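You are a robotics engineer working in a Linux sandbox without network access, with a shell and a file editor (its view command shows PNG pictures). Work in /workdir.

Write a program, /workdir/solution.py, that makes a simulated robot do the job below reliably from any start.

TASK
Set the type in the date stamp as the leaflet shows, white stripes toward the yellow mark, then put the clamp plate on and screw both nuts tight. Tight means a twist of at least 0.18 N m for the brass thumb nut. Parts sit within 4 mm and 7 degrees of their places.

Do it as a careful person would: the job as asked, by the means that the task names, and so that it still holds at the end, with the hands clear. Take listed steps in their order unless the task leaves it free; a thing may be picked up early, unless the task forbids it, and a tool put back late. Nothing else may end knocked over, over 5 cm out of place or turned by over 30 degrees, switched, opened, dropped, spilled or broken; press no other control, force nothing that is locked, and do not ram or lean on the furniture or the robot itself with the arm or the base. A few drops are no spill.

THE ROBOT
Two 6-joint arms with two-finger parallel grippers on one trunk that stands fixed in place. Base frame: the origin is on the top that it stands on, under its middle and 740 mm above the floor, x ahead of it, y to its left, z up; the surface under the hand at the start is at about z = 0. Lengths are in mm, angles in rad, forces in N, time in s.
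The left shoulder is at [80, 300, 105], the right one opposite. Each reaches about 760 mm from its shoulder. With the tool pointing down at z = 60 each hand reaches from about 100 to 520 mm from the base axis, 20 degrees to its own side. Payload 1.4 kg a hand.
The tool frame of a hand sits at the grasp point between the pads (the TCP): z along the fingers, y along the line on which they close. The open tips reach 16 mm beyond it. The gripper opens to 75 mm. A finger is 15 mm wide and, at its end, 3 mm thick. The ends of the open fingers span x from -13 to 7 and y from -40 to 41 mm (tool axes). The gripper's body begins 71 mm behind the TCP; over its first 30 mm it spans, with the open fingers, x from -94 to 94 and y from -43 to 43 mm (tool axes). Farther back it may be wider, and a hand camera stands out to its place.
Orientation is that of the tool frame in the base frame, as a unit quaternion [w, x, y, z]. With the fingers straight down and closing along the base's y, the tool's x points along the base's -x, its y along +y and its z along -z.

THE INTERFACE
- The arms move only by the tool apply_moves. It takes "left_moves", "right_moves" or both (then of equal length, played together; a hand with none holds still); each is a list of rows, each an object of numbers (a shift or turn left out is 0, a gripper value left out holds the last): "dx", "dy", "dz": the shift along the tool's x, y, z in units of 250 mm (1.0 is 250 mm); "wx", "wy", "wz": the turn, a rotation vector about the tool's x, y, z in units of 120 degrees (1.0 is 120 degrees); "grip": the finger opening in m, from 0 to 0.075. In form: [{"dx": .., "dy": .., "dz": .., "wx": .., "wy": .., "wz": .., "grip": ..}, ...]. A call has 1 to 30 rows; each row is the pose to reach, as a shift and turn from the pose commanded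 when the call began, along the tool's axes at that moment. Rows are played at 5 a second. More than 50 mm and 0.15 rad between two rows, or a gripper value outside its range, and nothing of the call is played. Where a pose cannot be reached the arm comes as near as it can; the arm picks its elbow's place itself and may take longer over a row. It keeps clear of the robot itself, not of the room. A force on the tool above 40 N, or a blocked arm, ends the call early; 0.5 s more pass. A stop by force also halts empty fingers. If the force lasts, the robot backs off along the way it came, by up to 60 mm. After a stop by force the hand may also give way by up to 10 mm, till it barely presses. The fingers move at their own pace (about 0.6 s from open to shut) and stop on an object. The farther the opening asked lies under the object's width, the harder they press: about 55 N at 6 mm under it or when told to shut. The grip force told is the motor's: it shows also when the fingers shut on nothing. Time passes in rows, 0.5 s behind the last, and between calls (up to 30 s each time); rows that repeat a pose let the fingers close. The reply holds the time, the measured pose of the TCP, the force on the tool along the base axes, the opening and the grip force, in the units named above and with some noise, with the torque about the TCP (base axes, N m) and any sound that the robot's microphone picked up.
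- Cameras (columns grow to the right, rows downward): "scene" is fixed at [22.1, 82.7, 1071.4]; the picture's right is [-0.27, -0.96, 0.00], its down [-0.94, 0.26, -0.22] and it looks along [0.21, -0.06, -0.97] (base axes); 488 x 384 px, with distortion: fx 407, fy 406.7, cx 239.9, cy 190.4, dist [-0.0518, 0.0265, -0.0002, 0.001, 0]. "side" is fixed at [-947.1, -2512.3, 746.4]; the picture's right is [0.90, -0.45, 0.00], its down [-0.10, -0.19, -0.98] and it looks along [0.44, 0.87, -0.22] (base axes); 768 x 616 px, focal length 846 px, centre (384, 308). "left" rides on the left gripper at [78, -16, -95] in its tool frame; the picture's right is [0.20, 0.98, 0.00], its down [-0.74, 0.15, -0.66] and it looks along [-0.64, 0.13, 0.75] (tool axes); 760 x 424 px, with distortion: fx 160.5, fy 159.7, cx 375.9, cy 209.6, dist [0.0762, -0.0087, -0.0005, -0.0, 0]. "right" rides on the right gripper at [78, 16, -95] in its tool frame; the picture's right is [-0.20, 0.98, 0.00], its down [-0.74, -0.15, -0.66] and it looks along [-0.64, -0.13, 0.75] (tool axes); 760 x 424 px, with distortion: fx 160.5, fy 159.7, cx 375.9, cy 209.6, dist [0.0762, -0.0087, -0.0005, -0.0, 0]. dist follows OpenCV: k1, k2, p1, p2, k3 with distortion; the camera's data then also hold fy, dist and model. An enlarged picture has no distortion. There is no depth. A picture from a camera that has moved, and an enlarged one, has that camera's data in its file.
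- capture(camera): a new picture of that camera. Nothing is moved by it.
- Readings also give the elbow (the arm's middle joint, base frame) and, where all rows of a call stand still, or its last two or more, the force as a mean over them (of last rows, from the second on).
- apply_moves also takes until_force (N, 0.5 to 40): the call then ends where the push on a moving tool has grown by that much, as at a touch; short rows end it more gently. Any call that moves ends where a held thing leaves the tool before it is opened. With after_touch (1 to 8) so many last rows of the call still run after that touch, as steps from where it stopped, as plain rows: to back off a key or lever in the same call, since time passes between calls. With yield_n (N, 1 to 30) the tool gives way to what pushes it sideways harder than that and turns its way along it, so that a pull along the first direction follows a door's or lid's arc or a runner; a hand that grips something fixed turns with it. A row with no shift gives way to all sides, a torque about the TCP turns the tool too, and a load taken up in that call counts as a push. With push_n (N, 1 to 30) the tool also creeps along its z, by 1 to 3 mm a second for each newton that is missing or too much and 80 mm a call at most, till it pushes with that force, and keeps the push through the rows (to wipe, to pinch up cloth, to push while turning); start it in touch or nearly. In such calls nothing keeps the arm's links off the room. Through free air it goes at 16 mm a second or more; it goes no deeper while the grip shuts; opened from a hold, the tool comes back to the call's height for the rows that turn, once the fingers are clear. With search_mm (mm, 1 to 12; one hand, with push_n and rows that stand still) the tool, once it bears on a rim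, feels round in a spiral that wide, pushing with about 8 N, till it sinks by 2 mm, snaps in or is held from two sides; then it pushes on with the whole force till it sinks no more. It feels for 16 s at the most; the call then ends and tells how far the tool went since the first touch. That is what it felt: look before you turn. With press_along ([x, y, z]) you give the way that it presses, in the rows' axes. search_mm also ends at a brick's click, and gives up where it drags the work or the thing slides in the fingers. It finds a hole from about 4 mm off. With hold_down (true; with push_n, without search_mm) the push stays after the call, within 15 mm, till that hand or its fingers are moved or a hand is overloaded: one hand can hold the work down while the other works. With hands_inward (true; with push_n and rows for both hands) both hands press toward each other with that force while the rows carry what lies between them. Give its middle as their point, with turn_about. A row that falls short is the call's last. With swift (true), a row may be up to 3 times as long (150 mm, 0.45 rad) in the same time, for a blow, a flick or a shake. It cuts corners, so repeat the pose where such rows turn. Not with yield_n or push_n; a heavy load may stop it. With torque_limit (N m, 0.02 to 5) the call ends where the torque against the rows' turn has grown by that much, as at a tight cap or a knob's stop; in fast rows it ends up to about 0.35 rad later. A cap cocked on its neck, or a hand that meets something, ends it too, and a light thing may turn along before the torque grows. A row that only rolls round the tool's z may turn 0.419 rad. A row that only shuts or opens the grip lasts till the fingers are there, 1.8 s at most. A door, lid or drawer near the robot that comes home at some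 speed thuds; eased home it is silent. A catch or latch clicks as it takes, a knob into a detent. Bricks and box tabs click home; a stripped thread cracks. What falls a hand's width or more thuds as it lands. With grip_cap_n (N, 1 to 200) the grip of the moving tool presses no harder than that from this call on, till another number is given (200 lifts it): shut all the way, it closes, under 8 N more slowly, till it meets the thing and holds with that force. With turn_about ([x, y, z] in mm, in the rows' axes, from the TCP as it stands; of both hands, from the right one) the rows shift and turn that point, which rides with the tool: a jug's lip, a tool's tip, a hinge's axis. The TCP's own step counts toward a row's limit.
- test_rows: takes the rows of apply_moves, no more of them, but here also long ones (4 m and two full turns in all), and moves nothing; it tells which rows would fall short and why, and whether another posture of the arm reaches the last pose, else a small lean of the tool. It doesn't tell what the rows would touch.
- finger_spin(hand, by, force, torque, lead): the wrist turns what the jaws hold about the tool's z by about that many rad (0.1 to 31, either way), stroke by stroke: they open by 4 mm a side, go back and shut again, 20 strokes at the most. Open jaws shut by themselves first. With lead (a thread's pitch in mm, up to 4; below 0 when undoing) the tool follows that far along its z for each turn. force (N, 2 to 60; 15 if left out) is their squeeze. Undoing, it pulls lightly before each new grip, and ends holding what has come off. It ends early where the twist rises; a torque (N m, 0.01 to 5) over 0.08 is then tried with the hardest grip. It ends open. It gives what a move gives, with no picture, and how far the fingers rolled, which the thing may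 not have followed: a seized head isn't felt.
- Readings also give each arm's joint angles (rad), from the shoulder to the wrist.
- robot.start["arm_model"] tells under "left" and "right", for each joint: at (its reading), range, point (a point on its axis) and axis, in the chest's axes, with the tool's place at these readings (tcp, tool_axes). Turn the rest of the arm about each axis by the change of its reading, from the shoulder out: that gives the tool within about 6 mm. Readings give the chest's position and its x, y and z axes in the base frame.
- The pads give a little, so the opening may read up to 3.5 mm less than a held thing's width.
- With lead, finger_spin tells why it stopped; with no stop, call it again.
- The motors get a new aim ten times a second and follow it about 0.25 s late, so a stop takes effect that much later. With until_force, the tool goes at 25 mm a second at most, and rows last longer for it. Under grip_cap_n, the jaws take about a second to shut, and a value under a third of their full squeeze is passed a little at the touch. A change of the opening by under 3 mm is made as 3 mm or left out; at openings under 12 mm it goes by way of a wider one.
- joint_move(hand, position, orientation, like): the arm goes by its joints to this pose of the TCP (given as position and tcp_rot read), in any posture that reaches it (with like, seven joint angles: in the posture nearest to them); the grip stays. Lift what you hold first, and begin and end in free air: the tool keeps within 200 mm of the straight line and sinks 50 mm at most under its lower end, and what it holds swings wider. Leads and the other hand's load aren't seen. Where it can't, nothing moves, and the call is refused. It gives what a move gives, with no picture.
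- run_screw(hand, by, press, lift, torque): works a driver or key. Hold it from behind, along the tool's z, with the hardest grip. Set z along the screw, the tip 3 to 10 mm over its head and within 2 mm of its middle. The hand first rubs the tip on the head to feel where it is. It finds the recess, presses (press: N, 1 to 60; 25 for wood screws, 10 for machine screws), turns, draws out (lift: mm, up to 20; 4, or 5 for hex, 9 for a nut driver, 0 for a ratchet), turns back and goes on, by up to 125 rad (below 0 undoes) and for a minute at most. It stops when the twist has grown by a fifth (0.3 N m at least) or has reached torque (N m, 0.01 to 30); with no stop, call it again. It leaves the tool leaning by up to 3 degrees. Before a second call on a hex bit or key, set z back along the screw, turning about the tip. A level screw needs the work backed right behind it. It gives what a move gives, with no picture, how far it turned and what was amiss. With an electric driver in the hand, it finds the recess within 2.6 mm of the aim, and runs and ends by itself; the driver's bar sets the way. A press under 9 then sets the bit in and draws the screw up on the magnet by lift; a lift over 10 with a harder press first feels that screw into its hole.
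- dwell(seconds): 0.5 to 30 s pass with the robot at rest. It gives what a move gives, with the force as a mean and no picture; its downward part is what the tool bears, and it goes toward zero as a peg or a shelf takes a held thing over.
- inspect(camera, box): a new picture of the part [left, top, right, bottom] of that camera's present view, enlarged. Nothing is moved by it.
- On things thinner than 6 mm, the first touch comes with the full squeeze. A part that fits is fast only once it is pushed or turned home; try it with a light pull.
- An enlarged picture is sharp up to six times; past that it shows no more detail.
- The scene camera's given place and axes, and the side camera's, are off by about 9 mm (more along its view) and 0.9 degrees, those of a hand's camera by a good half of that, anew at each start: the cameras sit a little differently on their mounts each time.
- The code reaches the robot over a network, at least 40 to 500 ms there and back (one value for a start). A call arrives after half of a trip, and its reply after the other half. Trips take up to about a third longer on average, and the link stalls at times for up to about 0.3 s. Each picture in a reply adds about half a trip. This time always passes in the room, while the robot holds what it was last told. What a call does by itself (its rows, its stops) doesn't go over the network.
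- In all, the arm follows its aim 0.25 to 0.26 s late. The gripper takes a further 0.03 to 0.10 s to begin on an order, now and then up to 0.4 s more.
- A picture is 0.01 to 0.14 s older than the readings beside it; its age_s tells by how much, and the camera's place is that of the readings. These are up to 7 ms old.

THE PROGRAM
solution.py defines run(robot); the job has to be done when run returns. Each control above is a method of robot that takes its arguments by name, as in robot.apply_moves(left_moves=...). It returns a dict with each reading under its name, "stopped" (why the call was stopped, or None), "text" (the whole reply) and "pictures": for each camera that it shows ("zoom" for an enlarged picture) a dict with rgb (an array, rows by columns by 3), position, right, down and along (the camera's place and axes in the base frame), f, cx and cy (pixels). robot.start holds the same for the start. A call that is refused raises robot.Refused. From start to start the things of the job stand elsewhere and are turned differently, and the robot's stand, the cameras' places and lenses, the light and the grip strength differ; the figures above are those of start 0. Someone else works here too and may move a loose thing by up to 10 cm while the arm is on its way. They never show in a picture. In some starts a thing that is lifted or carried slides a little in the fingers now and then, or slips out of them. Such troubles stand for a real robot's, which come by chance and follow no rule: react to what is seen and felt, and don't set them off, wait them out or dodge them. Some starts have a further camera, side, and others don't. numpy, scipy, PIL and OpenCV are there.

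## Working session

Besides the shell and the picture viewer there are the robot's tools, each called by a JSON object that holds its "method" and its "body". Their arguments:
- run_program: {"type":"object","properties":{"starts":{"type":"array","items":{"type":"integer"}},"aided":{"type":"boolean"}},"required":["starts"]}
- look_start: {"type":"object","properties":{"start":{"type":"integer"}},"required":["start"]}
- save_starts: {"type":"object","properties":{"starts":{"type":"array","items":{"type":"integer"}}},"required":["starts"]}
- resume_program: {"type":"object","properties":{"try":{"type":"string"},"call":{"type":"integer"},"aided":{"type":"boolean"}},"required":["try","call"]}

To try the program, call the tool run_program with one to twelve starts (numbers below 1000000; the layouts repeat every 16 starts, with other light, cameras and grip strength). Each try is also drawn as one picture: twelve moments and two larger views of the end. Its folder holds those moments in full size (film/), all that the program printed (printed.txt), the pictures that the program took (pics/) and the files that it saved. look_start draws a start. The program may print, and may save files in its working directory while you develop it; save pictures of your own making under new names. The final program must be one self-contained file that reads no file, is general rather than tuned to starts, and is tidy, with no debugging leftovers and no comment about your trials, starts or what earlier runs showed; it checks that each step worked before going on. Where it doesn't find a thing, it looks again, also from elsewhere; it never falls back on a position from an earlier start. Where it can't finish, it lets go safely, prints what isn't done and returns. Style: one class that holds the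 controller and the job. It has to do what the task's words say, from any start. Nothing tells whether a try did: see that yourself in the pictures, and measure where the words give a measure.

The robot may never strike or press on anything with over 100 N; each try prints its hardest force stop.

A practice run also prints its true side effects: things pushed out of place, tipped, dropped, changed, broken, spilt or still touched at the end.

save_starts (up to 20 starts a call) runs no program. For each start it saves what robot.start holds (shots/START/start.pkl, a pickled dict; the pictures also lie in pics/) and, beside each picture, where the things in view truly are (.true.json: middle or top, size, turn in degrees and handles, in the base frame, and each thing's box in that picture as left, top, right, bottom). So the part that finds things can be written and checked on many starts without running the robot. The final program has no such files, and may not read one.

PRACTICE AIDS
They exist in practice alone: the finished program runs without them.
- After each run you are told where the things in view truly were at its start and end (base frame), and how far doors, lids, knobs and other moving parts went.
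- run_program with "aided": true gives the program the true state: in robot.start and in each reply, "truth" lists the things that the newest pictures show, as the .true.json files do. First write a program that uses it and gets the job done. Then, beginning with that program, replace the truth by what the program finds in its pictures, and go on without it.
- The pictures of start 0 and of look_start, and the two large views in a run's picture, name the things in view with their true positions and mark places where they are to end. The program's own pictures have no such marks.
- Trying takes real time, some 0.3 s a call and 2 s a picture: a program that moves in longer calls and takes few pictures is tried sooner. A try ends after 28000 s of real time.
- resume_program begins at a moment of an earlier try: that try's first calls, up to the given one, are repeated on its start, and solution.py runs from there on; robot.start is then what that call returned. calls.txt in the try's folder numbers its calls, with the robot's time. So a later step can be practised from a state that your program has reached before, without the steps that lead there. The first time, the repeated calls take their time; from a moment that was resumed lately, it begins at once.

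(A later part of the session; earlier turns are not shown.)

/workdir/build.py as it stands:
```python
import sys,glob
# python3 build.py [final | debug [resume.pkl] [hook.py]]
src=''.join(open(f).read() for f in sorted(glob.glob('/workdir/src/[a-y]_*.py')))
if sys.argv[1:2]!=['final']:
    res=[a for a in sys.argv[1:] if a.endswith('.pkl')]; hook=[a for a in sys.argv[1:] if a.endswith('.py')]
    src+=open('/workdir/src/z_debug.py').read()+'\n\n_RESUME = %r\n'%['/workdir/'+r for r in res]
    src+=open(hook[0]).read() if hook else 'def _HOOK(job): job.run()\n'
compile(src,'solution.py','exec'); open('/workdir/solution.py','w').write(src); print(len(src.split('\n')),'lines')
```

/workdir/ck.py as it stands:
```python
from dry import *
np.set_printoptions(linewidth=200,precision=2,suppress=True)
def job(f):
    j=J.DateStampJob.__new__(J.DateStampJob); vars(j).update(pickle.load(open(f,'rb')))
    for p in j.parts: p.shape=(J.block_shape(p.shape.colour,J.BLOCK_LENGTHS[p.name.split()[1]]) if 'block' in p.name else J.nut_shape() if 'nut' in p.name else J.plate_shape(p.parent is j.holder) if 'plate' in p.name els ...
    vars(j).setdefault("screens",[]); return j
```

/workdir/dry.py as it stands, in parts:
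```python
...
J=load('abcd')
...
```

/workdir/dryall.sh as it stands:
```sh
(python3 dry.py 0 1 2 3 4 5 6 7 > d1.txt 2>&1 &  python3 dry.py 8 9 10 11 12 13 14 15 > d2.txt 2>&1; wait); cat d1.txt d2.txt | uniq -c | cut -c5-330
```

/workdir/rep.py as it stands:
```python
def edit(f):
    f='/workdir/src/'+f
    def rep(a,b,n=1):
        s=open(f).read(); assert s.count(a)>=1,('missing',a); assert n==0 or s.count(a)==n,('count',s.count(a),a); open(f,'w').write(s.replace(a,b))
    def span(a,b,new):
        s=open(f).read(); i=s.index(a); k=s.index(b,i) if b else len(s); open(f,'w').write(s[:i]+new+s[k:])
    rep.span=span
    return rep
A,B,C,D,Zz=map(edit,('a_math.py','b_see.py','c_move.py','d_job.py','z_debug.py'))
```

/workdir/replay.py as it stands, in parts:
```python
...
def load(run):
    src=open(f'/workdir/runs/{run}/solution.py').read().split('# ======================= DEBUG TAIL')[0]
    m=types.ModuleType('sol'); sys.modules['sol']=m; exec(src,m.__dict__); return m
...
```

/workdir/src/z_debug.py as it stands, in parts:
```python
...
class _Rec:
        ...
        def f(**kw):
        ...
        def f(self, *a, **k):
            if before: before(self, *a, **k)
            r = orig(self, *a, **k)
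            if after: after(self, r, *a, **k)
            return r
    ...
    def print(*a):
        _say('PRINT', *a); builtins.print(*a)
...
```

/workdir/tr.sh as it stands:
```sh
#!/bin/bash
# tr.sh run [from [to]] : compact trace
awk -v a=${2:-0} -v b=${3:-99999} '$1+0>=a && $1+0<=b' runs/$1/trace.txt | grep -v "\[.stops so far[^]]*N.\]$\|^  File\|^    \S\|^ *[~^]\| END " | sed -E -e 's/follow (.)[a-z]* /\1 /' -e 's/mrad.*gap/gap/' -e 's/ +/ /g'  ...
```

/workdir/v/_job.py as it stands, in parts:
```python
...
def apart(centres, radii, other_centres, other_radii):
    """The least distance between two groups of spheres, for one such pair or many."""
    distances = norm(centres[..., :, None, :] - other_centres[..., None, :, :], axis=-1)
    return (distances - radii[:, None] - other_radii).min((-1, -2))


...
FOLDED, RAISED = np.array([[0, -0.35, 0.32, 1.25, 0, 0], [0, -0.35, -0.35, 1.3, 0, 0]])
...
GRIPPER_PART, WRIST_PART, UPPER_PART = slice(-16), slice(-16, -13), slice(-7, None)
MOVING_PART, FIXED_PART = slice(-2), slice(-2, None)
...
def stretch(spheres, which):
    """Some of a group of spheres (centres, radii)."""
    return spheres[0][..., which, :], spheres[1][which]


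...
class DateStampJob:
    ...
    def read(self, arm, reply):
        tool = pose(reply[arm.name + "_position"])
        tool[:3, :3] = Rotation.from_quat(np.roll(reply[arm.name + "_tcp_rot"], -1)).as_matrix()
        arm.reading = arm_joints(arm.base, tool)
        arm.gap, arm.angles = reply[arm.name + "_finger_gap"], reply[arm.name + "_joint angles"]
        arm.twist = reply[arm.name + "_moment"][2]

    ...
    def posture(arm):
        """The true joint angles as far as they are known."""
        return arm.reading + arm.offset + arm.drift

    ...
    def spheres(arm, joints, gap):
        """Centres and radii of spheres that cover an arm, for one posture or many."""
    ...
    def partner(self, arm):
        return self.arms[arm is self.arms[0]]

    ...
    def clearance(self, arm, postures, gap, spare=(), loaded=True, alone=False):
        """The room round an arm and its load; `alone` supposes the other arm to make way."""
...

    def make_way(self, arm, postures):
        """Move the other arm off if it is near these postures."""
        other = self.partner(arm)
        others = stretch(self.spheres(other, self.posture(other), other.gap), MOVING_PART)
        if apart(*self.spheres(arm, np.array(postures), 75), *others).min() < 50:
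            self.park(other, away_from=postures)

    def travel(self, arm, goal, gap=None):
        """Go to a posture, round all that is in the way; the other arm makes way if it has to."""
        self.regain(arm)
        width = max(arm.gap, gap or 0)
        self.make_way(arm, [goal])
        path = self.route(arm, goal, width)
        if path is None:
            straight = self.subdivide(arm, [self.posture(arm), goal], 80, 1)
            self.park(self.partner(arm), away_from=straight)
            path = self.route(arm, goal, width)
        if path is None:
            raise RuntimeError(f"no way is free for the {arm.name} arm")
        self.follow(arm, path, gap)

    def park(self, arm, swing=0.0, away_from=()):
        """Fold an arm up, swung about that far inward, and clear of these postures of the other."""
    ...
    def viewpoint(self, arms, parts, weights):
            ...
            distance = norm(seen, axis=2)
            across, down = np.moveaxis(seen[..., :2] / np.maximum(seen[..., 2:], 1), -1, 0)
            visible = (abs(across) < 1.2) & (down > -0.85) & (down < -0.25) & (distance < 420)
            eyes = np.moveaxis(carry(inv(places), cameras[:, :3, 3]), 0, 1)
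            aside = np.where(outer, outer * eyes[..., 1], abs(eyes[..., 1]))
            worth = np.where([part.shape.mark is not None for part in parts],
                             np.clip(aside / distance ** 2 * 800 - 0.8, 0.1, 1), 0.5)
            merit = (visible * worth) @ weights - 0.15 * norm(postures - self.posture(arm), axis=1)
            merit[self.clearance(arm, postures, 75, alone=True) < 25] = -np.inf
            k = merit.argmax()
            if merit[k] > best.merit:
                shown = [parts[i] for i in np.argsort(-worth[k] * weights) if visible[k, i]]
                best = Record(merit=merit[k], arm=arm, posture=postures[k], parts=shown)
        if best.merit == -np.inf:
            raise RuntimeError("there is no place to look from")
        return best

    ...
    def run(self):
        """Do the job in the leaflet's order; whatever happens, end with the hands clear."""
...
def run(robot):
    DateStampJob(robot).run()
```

```bash
cd /workdir && cat > t2.py <<'EOF'
from ck import *
import glob,re
from scipy.spatial.transform import Rotation as R
for d in sorted(glob.glob('runs/06[1-9]_*')+glob.glob('runs/07[02]_*')):
    try: log=pickle.load(open(d+'/log.pkl','rb'))[0]
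    except Exception: continue
    cks=sorted(glob.glob(d+'/ck_*.pkl'),key=lambda f:int(f.split('_')[-1][:-4]))
    if len(cks)<8: continue
    j=job(cks[-1])
    out=[]
    for n,(name,kw,r) in enumerate(log):
        if 'left_position' not in r: continue
        for a in j.arms: j.read(a,r)
        L,Rt=j.arms
        v=[J.apart(*j.spheres(L,L.reading+off*L.offset,L.gap),*j.spheres(Rt,Rt.reading+off*Rt.offset,Rt.gap)) for off in (0,1)]
        out.append((v[1],v[0],n+1))
    out=np.array(out); k=out[:,0].argmin()
    first=int(cks[0].split('_')[-1][:-4])
    late=out[out[:,2]>first]; kk=late[:,0].argmin()
    print(d,'min true %.0f read %.0f at %d'%tuple(out[k]),'| after survey: %.0f read %.0f at %d'%tuple(late[kk]), '<<<' if out[k,0]<20 else '')
EOF
python3 t2.py
```

```text
runs/061_start172 min true -8 read 14 at 895 | after survey: -8 read 14 at 895 <<<
runs/061_start173 min true 57 read 54 at 275 | after survey: 57 read 54 at 275 
runs/061_start174 min true 53 read 58 at 262 | after survey: 53 read 58 at 262 
runs/061_start175 min true 72 read 73 at 68 | after survey: 72 read 73 at 68 
runs/061_start176 min true 40 read 38 at 569 | after survey: 40 read 38 at 569 
runs/061_start177 min true 65 read 71 at 232 | after survey: 65 read 71 at 232 
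runs/061_start178 min true 58 read 57 at 135 | after survey: 58 read 57 at 135 
runs/061_start179 min true 15 read 36 at 439 | after survey: 15 read 36 at 439 <<<
runs/061_start180 min true 31 read 28 at 120 | after survey: 31 read 28 at 120 
runs/061_start181 min true 59 read 60 at 92 | after survey: 59 read 60 at 92 
runs/061_start182 min true 14 read 22 at 140 | after survey: 14 read 22 at 140 <<<
runs/061_start183 min true 72 read 77 at 142 | after survey: 72 read 77 at 142 
runs/068_start184 min true 40 read 59 at 68 | after survey: 54 read 57 at 110 
runs/068_start185 min true 68 read 64 at 149 | after survey: 68 read 64 at 149 
runs/068_start186 min true 51 read 55 at 282 | after survey: 51 read 55 at 282 
runs/068_start187 min true 75 read 57 at 41 | after survey: 109 read 100 at 318 
runs/068_start188 min true 43 read 42 at 572 | after survey: 43 read 42 at 572 
runs/068_start189 min true 27 read 28 at 58 | after survey: 54 read 51 at 283 
runs/068_start190 min true 37 read 64 at 67 | after survey: 37 read 64 at 67 
runs/068_start191 min true 65 read 55 at 49 | after survey: 80 read 87 at 75 
runs/068_start192 min true 58 read 53 at 204 | after survey: 58 read 53 at 204 
runs/068_start193 min true 64 read 64 at 418 | after survey: 64 read 64 at 418 
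runs/068_start194 min true 41 read 37 at 343 | after survey: 41 read 37 at 343 
runs/068_start195 min true 15 read 18 at 540 | after survey: 15 read 18 at 540 <<<
runs/069_start196 min true 8 read 6 at 274 | after survey: 8 read 6 at 274 <<<
runs/069_start197 min true 57 read 57 at 43 | after survey: 60 read 59 at 85 
runs/069_start198 min true 17 read 27 at 139 | after survey: 17 read 27 at 139 <<<
runs/069_start199 min true 37 read 37 at 258 | after survey: 37 read 37 at 258 
runs/069_start200 min true 75 read 86 at 63 | after survey: 92 read 91 at 436 
runs/069_start201 min true 47 read 33 at 375 | after survey: 47 read 33 at 375 
runs/069_start202 min true 45 read 47 at 310 | after survey: 45 read 47 at 310 
runs/069_start203 min true 92 read 98 at 45 | after survey: 108 read 102 at 313 
runs/069_start204 min true 44 read 43 at 604 | after survey: 44 read 43 at 604 
runs/069_start205 min true 59 read 56 at 250 | after survey: 59 read 56 at 250 
runs/069_start206 min true 38 read 64 at 66 | after survey: 38 read 64 at 66 
runs/069_start207 min true 67 read 69 at 47 | after survey: 78 read 85 at 56 
runs/072_start216 min true 65 read 70 at 52 | after survey: 85 read 83 at 248 
```

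```bash
cd /workdir && cat > t3.py <<'EOF'
from ck import *
import glob,re,subprocess
for d,n in (('061_start172',895),('061_start179',439),('061_start182',140),('068_start195',540),('069_start196',274),('069_start198',139),('068_start189',58),('061_start180',120)):
    d='runs/'+d
    log=pickle.load(open(d+'/log.pkl','rb'))[0]
    cks=sorted(glob.glob(d+'/ck_*.pkl'),key=lambda f:int(f.split('_')[-1][:-4]))
    j=job(cks[-1])
    for a in j.arms: j.read(a,log[n-1][2])
    L,Rt=j.arms
    sl=j.spheres(L,j.posture(L),L.gap); sr=j.spheres(Rt,j.posture(Rt),Rt.gap)
    D=np.linalg.norm(sr[0][:,None]-sl[0][None],axis=2)-sr[1][:,None]-sl[1][None]
    a,b=np.unravel_index(D.argmin(),D.shape)
    print('==',d,n,D[a,b].round(1),'R',a-len(sr[1]),sr[0][a],sr[1][a],'L',b-len(sl[1]),sl[0][b],sl[1][b]); print('  L',L.reading,'R',Rt.reading)
    print(subprocess.run('W=130 ./tr.sh %s %d %d | grep -v " fit \| look \| identify "'%(d[5:],n-5,n+1),shell=True,capture_output=True,text=True).stdout)
EOF
python3 t3.py 2>&1 | grep -v Warning
```

```text
  print(subprocess.run('W=130 ./tr.sh %s %d %d | grep -v " fit \| look \| identify "'%(d[5:],n-5,n+1),shell=True,capture_output=True,text=True).stdout)
== runs/061_start172 895 -8.7 R -14 [ 86.02 212.79 248.62] 41.0 L -16 [134.23 232.52 243.9 ] 20.0
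  L [-0.57 -0.35  0.33  1.32  0.02  0.02] R [ 1.57  0.71 -0.5   1.23 -0.19 -1.67]
 891 p458 1203.9 plan nut 2 ('right', array([ -1.2, -2.2, 18.7, -150.1, -86.6, -15.8]), 26)
 891 p458 1203.9 > pick nut 2
 891 p458 1203.9 > park left
 892 p458 1209.3 l [275.8 299. 179.7] err [ 2. -1. 0.1] gap 0.0 F [-0.5, 0.6, 0.8] M 0.01
 892 p458 1209.3 > park left
 893 p458 1211.1 l [235.5 177.6 179.4] err [-1. -1.7 -0.2] gap 0.0 F [3.1, 0.1, 1.9] M -0.09
 894 p458 1216.4 REPLY apply_moves ["right hand out of reach, approached as far as the arm can: row 22 (row 22: the arm would meet
 895 p458 1217.5 PRINT Trouble: the right arm stopped short.
 895 p458 1217.5 > recover left
 895 p458 1217.5 > recover right
 896 p458 1218.7 grip right 48.1 48.0

== runs/061_start179 439 15.5 R -16 [ 112.87 -207.38  242.95] 20.0 L -14 [  43.97 -215.44  275.24] 41.0
  L [-1.65  0.76 -0.68  1.42  0.01 -1.59] R [ 0.88 -0.34  0.33  1.27 -0.01 -0.02]
 435 p161 604.3 l [ -1.5 -154.8 47.3] err [-0.3 0.4 1.3] gap 42.1 F [-0.5, 1.3, 1.1] M 0.0
 436 p162 604.3 PRINT Trouble: there is no room to take the nut 1.
 436 p162 604.3 > recover left
 437 p162 606.4 grip left 48.1 48.4
 438 p162 608.2 l [ -0.8 -155. 93.5] err [ 0.6 -1.4 3.5] gap 48.4 F [1.4, 9.5, -2.8] M -0.05
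 438 p162 608.2 > recover right
 438 p162 608.2 plan nut 1 ('left', array([ -0. , -0. , 19. , -23.5, 178.5, 0. ]), 26)
 438 p162 608.2 > pick nut 1
 438 p162 608.2 > park right
 439 p162 609.5 r [ 192. -132.9 177.7] err [-0.9 -0.3 -1.8] gap 0.0 F [-0.7, -1.6, -2.5] M 0.03
 439 p162 609.5 > park right
 440 p162 610.9 r [ 216.9 -153. 182. ] err [0.4 1.2 2.5] gap 0.0 F [-1.1, 0.7, -3.1] M -0.08

== runs/061_start182 140 12.6 R -3 [  62.16 -298.98  151.79] 36.0 L -14 [ 131.88 -260.18  192.57] 41.0
  L [-1.43  0.99 -0.77  1.26  0.58  1.77] R [ 0.45 -0.38 -0.33  1.27  0.05  0.03]
 136 p83 109.3 r [114.5 -55.3 386.9] err [-0.6 -0.8 2.1] gap 20.3 F [1.2, -0.2, -3.0] M -0.04
 136 p83 109.3 > park right
 138 p83 119.3 l [ 257.1 -202.6 71.3] err [-2.2 -1.3 1.1] gap 30.1 F [1.7, -7.1, 2.2] M -0.02
 139 p84 119.3 > park right
 140 p84 136.3 r [ 286.1 -192.7 386.7] err [-0.5 -2.2 2. ] gap 20.3 F [-0.3, 1.0, -0.1] M -0.02
 141 p84 137.2 l [ 256.3 -195.5 60.3] err [ -1.1 1.1 -10. ] gap 30.1 F [0.4, -14.1, 0.4] M 0.07

== runs/068_start195 540 14.9 R -4 [  47.71 -305.95  199.17] 36.0 L -14 [  41.64 -218.31  226.32] 41.0
  L [-1.65  0.75 -0.5   1.26  0.01 -1.6 ] R [ 0.43 -0.35  0.32  1.28 -0.   -0.02]
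 536 p180 676.6 l [ 1.2 -154.1 60.9] err [ 3.8 -0.2 -0.1] gap 42.3 F [1.5, 9.8, -2.8] M -0.03
 538 p181 677.9 l [ 0.4 -154.7 47.8] err [ 3. -0.6 1.8] gap 42.3 F [1.1, 0.1, -0.2] M 0.01
 539 p182 677.9 PRINT Trouble: there is no room to take the nut 2.
 539 p182 677.9 > recover left
 540 p182 679.5 grip left 48.3 48.3
 541 p182 680.9 l [ 1.2 -152.6 93.9] err [0.6 1.6 3.9] gap 48.3 F [2.2, 12.2, -3.6] M -0.03
 541 p182 680.9 > recover right
 541 p182 680.9 plan nut 2 ('left', array([ -0. , -0. , 19. , -23.5, 178.5, 0. ]), 26)
 541 p182 680.9 > pick nut 2
 541 p182 680.9 > park right

== runs/069_start196 274 9.1 R -43 [ 287.75 -168.83  372.09] 1.5 L -14 [ 292.99 -142.34  328.12] 41.0
  L [-1.09  0.62 -0.59  1.25 -0.12  0.52] R [ 0.42 -0.37 -0.32  1.31  0.02  0.03]
 269 p107 303.4 l [321.9 239.8 53.1] err [-0.5 -0.7 2. ] gap 13.1 F [0.1, 0.1, 1.5] M 0.02
 269 p107 303.4 miss blue year [ 0.81 0.38 1.05 0.21 0.09 -0.18]
 269 p107 303.4 miss blue year [ 0.81 0.38 1.05 0.21 0.09 -0.18]
 270 p107 304.6 grip left 23.1 23.2
 271 p107 306.1 l [323.4 239.5 92.2] err [ 2. -0.7 1. ] gap 23.2 F [0.0, 0.3, -2.3] M 0.0
 272 p108 306.1 holder left True [ 302.1 204.7 0. -0.1 0.3 -140.2]
 273 p109 306.1 miss blue year [ 0.94 -0.23 -1.14 -0.76 0.15 0.26]
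 273 p109 306.1 INSTALL blue word call 273 offsets [array([ 0.3, 0.1, -0.2, 0.1, 1.3, 0.6]), array([ 1.1, 0.8, -0.8, -1.2, -1.1, -
 273 p109 306.1 plan blue word ('left', array([ 6.6, -0. , 31.2, -179. , 0. , 18.8]), 14)
 273 p109 306.1 > pick blue word
 275 p109 313.4 l [269.6 -92.1 75.7] err [-1.7 -0.5 3.5] gap 30.2 F [2.4, -2.4, 2.8] M 0.01

== runs/069_start198 139 17.3 R -4 [  58.95 -314.54  198.83] 36.0 L -14 [ 131.45 -254.29  198.4 ] 41.0
  L [-1.43  0.94 -0.7   1.21  0.57  1.78] R [ 1.5  -0.37 -0.36  1.28  0.04  0.03]
 134 p87 123.8 miss red month [ 0.82 -0.52 -0.66 0.14 0.28 0.12]
 134 p87 123.8 INSTALL red year call 134 offsets [array([-0.9, 0.1, -0.4, -0.8, 0.4, 0.1]), array([-0.6, 0.5, -0.3, 1.3, -2.4, -1.
 134 p87 123.8 > visit
 135 p87 127.6 l [ 271.7 -125.4 98.5] err [-1.1 0.3 -0.3] gap 23.0 F [-2.9, 4.1, -3.5] M 0.12
 136 p88 127.6 plan red year ('left', array([ -0.3, 0. , 35.4, 172.1, -0. , 52.6]), 14)
 136 p88 127.6 > pick red year
 136 p88 127.6 > park right
 137 p88 133.7 r [ 79.7 -53.1 389.3] err [ 1.9 -4.1 4.5] gap 20.2 F [1.1, 0.6, -2.0] M 0.08
 137 p88 133.7 > park right
 139 p88 142.3 l [ 255. -197.9 71.2] err [-1.1 -0.7 1. ] gap 30.2 F [0.7, -4.0, 2.4] M -0.01

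== runs/068_start189 58 26.6 R -26 [ 84.58 237.86 264.02] 16.0 L -5 [ 28.79 289.94 245.4 ] 36.0
  L [ 0.33 -0.36  0.35  1.27 -0.06  0.06] R [ 1.38  0.69 -0.8   1.15  0.22 -0.26]
 53 p45 41.9 register left [array([-1.2, 0.6, -1.6, -0.2, 2.1, -2.7])] [-5.2 2. 1.4]
 55 p47 41.9 > park left
 56 p47 47.1 l [273.9 299.6 181.1] err [ 0.1 -0.4 1.5] gap 20.5 F [1.3, -1.3, 2.4] M 0.1
 56 p47 47.1 > visit 75
 56 p47 47.1 > park left
 57 p47 48.7 l [262.7 362.8 177.2] err [-1.5 -0.4 -2.4] gap 20.5 F [1.8, -1.3, 1.8] M 0.06
 58 p47 52.4 r [137.1 207.2 180.3] err [ 0.3 -0.3 4. ] gap 75.1 F [-1.9, -11.8, -6.2] M 0.0

== runs/061_start180 120 31.2 R -25 [102.22 -51.56 290.5 ] 23.0 L -10 [179.61 -12.45 315.39] 36.0
  L [-1.21  0.66 -0.27  1.17 -0.03  0.4 ] R [ 1.48 -0.38  0.34  1.25 -0.    0.04]
 115 p72 87.2 l [217.2 -61.9 73.4] err [-1.1 -0.4 -0.2] gap 30.0 F [-3.5, 8.4, -2.8] M 0.1
 117 p73 88.4 l [218.7 -61.2 57.1] err [ 0.3 0.2 -1.5] gap 30.0 F [2.2, -6.2, 1.2] M -0.03
 118 p74 88.4 settle left [-1. -0.2 -1.2] [-0. -0.6 -0.1] lag [ 4. 19. -11. 10. 8. 5.]
 119 p74 89.8 l [218.3 -61.4 41. ] err [-0.1 -0. 0.4] gap 30.0 F [3.9, -8.9, 0.9] M 0.04
 120 p74 90.8 l [218.1 -61.7 31.2] err [-0.2 -0.4 -0.3] gap 30.0 F [0.8, -0.6, 1.2] M -0.01
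 120 p74 90.8 settle left [ 0.4 0.2 -0.3] [ 0.2 0.2 -0.1] lag [ 3. -14. -2. -0. 7. 6.]
 121 p74 91.9 grip left 0 13.2
```

```bash
cd /workdir && cat > e2.py <<'EOF'
from rep import *
C.span('''    def make_way(self, arm, postures):''', '''    def travel(self, arm, goal, gap=None):''', '''    def partner_distance(self, arm, postures):
        """How near an arm in these postures comes to the moving parts of the other one."""
        other = self.partner(arm)
        others = stretch(self.spheres(other, self.posture(other), other.gap), MOVING_PART)
        return apart(*self.spheres(arm, np.array(postures), 75), *others).min()

    def make_way(self, arm, postures):
        """Move the other arm off if it is near these postures."""
        if self.partner_distance(arm, postures) < 50:
            self.park(self.partner(arm), away_from=postures)
        if self.partner_distance(arm, postures) < 3:
            raise RuntimeError(f"the {arm.name} arm would touch the other one")

''')
C('''            merit[self.clearance(arm, postures, 75, alone=True) < 25] = -np.inf
''', '''            merit[self.clearance(arm, postures, 75, alone=True) < 25] = -np.inf
            # The other arm can fold up, but its upper arm can't get out of the way.
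            upper_arm = stretch(self.spheres(self.partner(arm), FOLDED, 75), UPPER_PART)
            merit[apart(*self.spheres(arm, postures, 75), *upper_arm) < 55] = -np.inf
''')
EOF
python3 e2.py && python3 build.py && cat dry.py | head -80 && bash dryall.sh
```

```text
2372 lines
from off import *
from scipy.spatial.transform import Rotation
J=load('abcd')
class Kin:
    class Refused(Exception): pass
    def __init__(s,start): s.start=start; s.r={k:v for k,v in start.items() if k!='pictures'}; s.r['text']=''; s.r['stopped']=None; s.t=0; s.cmd={}
    def put(s,h,M):
        s.cmd[h]=M; s.r[h+'_position']=M[:3,3]; s.r[h+'_tcp_rot']=np.roll(Rotation.from_matrix(M[:3,:3]).as_quat(),1)
    def joint_move(s,hand,position,orientation,like):
        M=J.pose(position); M[:3,:3]=Rotation.from_quat(np.roll(orientation,-1)).as_matrix(); s.put(hand,M); s.t+=1; return s.r
    def apply_moves(s,left_moves=None,right_moves=None,**k):
        h='left' if left_moves else 'right'; rows=left_moves or right_moves; M0=s.cmd[h]; last=M0
        for r in rows:
            M=J.moved(M0,np.array([r[a] for a in('dx','dy','dz','wx','wy','wz')])*np.repeat([250,np.radians(120)],3)); d=J.between(last,M); last=M
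            assert np.linalg.norm(d[:3])<50 and np.linalg.norm(d[3:])<.15,d
            if 'grip' in r: s.r[h+'_finger_gap']=r['grip']*1000 or s.width
        s.put(h,M); s.t+=.7+.2*len(rows); return s.r
def make(i):
    s=pickle.load(open(f'shots/{i}/start.pkl','rb')); R=Kin(s); j=J.DateStampJob(R); tr=truth(i); nuts=iter(j.nuts)
    for a in j.arms: a.lag*=0
    for t in tr:
        M=J.pose(t['centre'][:2]+[0],np.radians(t['yaw'])*J.Z); n=t['name']
        if 'leaflet' in n: j.leaflet=J.Record(score=1,seen=np.linalg.inv(j.where(j.cameras['scene']))@M); continue
        p=next(nuts) if 'nut' in n else j.holder if 'holder' in n else [p for p in j.parts if p.name==n][0]
        j.attach(p,None,M,[1]*6); p.facing=2
    for p in j.parts:
        if not p.known: print('  (not in truth)',p.name); j.attach(p,None,J.pose((300,100,0)),[1]*6); p.facing=2
    j.map_room(); j.look=j.follow_holder=j.fills=j.read_mark=lambda *a:True; j.settle=lambda *a:None; j.check_hold=lambda a:None; j.close_up=lambda *a:None
    tn=j.turn_nut; gl=j.glide
    def turn(arm,nut,tools,press): tn(arm,nut,tools,press); j.moves.append('%s%d/%d'%(arm.name[0],len(tools),np.degrees(np.arccos(-tools[0][2,2].clip(-1,1))))); nut.local[2,3]=38 if nut.parent is j.holder else nut.local[2,3]; j.pull=nut.parent is not j.holder; R.width=26; return True
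    ri=j.rise
    def rise(arm,h):
        if h>6: ri(arm,h)
    j.turn_nut=turn; j.rise=rise
    dr=j.shove
    def drag(p):
        tips=[]; g=j.glide
        def gl2(a,t,*x,**k): tips.append((a,t)); g(a,t,*x,**k)
        j.glide=gl2
        try: dr(p)
        finally: j.glide=g
        d=(tips[-1][1]-tips[-2][1])[:3,3]*(1,1,0); side=abs(tips[-1][1][:3,0]@J.unit(d)-1)<1e-4 and tips[-1][1][2,3]<22; d=d-5*J.unit(d)*side; p.local=J.pose(d)@p.local; p.known=True; j.moves.append(('PUSH' if side else 'DRAG')+':%s%d %s'%(tips[0][0].name[0],np.degrees(np.arccos(-tips[0][1][2,2])),d.round()))
    j.shove=drag
    pick=j.pick; j.moves=[]
    def pk(part,g): R.width=g.width; j.moves.append(part.name.replace(' block','')[0:7].replace(' ','')+':'+g.arm.name[0]+'%d'%np.degrees(np.arccos(-(j.where(part)@g.tool)[2,2].clip(-1,1)))); pick(part,g)
    j.pick=pk; return j,R
def why(j,a,tool,gap,spare=()):
    q=J.arm_joints(a.base,tool); lw=j.leeway(a,q)
    if lw<-0.5: return 'unreachable'
    c,r=j.spheres(a,q,gap); c,r=c[:-2],r[:-2]; out=[]
    obs=dict(j.fixtures); obs.update({"body%d"%k:b for k,b in enumerate(j.body)})
    for p in j.parts:
        if p not in spare:
            for k,s in enumerate(p.shape.solids): obs[p.name+str(k)]=(s@np.linalg.inv(j.where(p)),2)
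    obs['floor']=(np.array([[0,0,1,0.]]),0)
    for n,(pl,m) in obs.items():
        d=(np.c_[c,np.ones(len(c))]@pl.T).max(1)-m-r
        if d.min()<3: out.append('%s %.1f (sphere %d)'%(str(n),d.min(),d.argmin()))
    return 'leeway %.2f'%lw,out
if __name__=='__main__':
  for i in map(int,sys.argv[1:]) if sys.argv[1:] else range(16):
    t0=time.time(); j,R=make(i)
    try:
        for a in j.arms: j.park(a)
        for a in j.arms*2: st=j.viewpoint([a],j.loose(),np.ones(len(j.loose()))); j.travel(a,st.posture,75); j.park(a)
        j.survey=lambda:None; j.run()
    except RuntimeError as e: print('FAIL',e)
    print(i,'sim %.0f cpu %.0f'%(R.t,time.time()-t0),len(j.moves),' '.join(j.moves),flush=True)
  1 The type is set and both nuts are tight.
  1 0 sim 395 cpu 11 17 redday:r24 redday:r0 redmon:l0 redyea:r11 redyea:r0 redwor:l0 blueda:r0 bluemo:r0 blueye:l0 bluewo:r0 clampp:r0 nut1:r0 r27/0 r36/0 nut2:r0 r27/0 r35/0
  1 The type is set and both nuts are tight.
  1 1 sim 367 cpu 12 16 redday:r0 redmon:l0 redyea:r0 redwor:r12 blueda:l0 bluemo:r0 blueye:r0 bluewo:r0 bluewo:r0 clampp:l0 nut1:l0 l27/0 l29/0 nut2:r0 r27/0 r35/0
  1 The type is set and both nuts are tight.
  1 2 sim 356 cpu 14 16 redday:l0 redmon:l0 redyea:l0 redwor:l0 blueda:l42 blueda:l0 bluemo:l0 blueye:l11 bluewo:l0 clampp:l0 nut1:l0 l27/0 l35/0 nut2:l0 l27/0 l35/0
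  1 The type is set and both nuts are tight.
  1 3 sim 458 cpu 24 21 redday:l0 redmon:r24 redmon:l0 redyea:l24 redyea:l0 redwor:r42 redwor:l0 blueda:l0 bluemo:r12 bluemo:l0 PUSH:r50 [-14.  70.   0.] blueye:l42 blueye:l0 bluewo:l12 clampp:r20 nut1:r0 r27/0 l35/0 nut2:l0 l27/0 l36/0
  1 Trouble: there is no room to take the red year block.
  1 The type is set and both nuts are tight.
  1 4 sim 377 cpu 16 17 redday:l0 redmon:l12 redyea:l0 redyea:l11 redwor:l24 redwor:l0 blueda:l0 bluemo:l11 blueye:l0 bluewo:l11 clampp:l0 nut1:l0 l27/0 l36/0 nut2:l0 l27/0 l35/0
  1 The type is set and both nuts are tight.
  1 5 sim 421 cpu 25 18 redday:r0 redmon:l0 redyea:r11 redwor:l0 redwor:l0 blueda:l11 bluemo:r0 blueye:r24 blueye:r0 bluewo:r0 clampp:r0 nut1:l0 l27/0 l36/0 nut2:r34 nut2:r0 r24/0 l29/0
  1 The type is set and both nuts are tight.
  1 6 sim 388 cpu 12 16 redday:l0 redmon:l0 redyea:l24 redyea:l0 redwor:l0 blueda:l0 bluemo:l0 blueye:l0 bluewo:l11 clampp:l0 nut1:l0 l27/0 l35/0 nut2:l0 l27/0 l35/0
  1 The type is set and both nuts are tight.
  1 7 sim 456 cpu 28 21 redday:r0 redmon:l24 redyea:l24 redwor:r42 redwor:r0 blueda:l11 bluemo:r12 bluemo:r11 blueye:l42 blueye:r11 bluewo:r0 clampp:r0 PUSH:l60 [-39. -93.   0.] PUSH:r55 [-14. -70.   0.] nut1:r42 nut1:r0 r27/0 l35/0 nut2:r24 r18/24 r18/24
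  1 The type is set and both nuts are tight.
  1 8 sim 436 cpu 13 19 redday:r11 redday:l0 redmon:l0 redyea:l0 redyea:l0 redwor:l0 blueda:l11 bluemo:l0 blueye:l24 blueye:l0 bluewo:l0 bluewo:l0 clampp:l0 nut1:l0 l27/0 l35/0 nut2:l0 l13/0 l31/18
  1 The type is set and both nuts are tight.
  1 9 sim 399 cpu 15 18 redday:l12 redmon:l24 redmon:l0 redyea:r0 redyea:l0 redwor:l0 blueda:l0 bluemo:l11 blueye:l42 blueye:l0 bluewo:l0 clampp:l0 nut1:l0 l27/0 l35/0 nut2:l0 l13/0 l31/18
  1 The type is set and both nuts are tight.
  1 10 sim 347 cpu 11 16 redday:l0 redmon:l0 redyea:l0 redwor:l11 blueda:l24 blueda:l0 bluemo:l0 blueye:l11 bluewo:l0 clampp:l0 nut1:l0 l27/0 l35/0 nut2:l0 l27/0 l36/0
  1 The type is set and both nuts are tight.
  1 11 sim 405 cpu 12 18 redday:r42 redday:l0 redmon:l0 redyea:r11 redyea:l0 redwor:l0 blueda:l0 bluemo:l0 blueye:l0 bluewo:r0 bluewo:l0 clampp:l0 nut1:l0 l27/0 l35/0 nut2:l0 l27/0 l35/0
  1 The type is set and both nuts are tight.
  1 12 sim 362 cpu 11 15 redday:r11 redmon:r0 redyea:r0 redwor:r0 blueda:l0 bluemo:l0 blueye:l0 bluewo:r0 clampp:l0 nut1:l12 l14/11 l15/11 nut2:r0 r27/0 r36/0
  1 The type is set and both nuts are tight.
  1 13 sim 383 cpu 12 16 redday:l0 redmon:l0 redmon:l0 redyea:l0 redwor:l0 blueda:l0 bluemo:l0 blueye:l0 bluewo:l0 clampp:l0 nut1:l0 l27/0 l35/0 nut2:l11 l27/12 l36/0
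  1 The type is set and both nuts are tight.
  1 14 sim 422 cpu 27 18 redday:l24 redday:l0 redmon:l0 redyea:l0 redwor:l12 blueda:l42 blueda:l0 bluemo:r11 bluemo:l0 blueye:l0 bluewo:l0 clampp:l0 nut1:l24 l27/24 l35/0 nut2:l0 l27/0 l35/0
  1 The type is set and both nuts are tight.
  1 15 sim 367 cpu 10 16 redday:l0 redmon:l0 redyea:l0 redwor:l0 blueda:l0 bluemo:l0 blueye:l42 blueye:l0 bluewo:l11 clampp:l0 nut1:l0 l27/0 l36/0 nut2:l0 l27/0 l35/0
```

```bash
cd /workdir && rm -rf snap/src_076 && cp -r src snap/src_076 && python3 build.py final && awk 'length>100' solution.py | wc -l && tail -4 solution.py && (python3 -m pyflakes solution.py 2>&1 | head -3); cp solution.py snap/final_076.py
```

```text
2254 lines
0


def run(robot):
    DateStampJob(robot).run()
python3.13: No module named pyflakes
```

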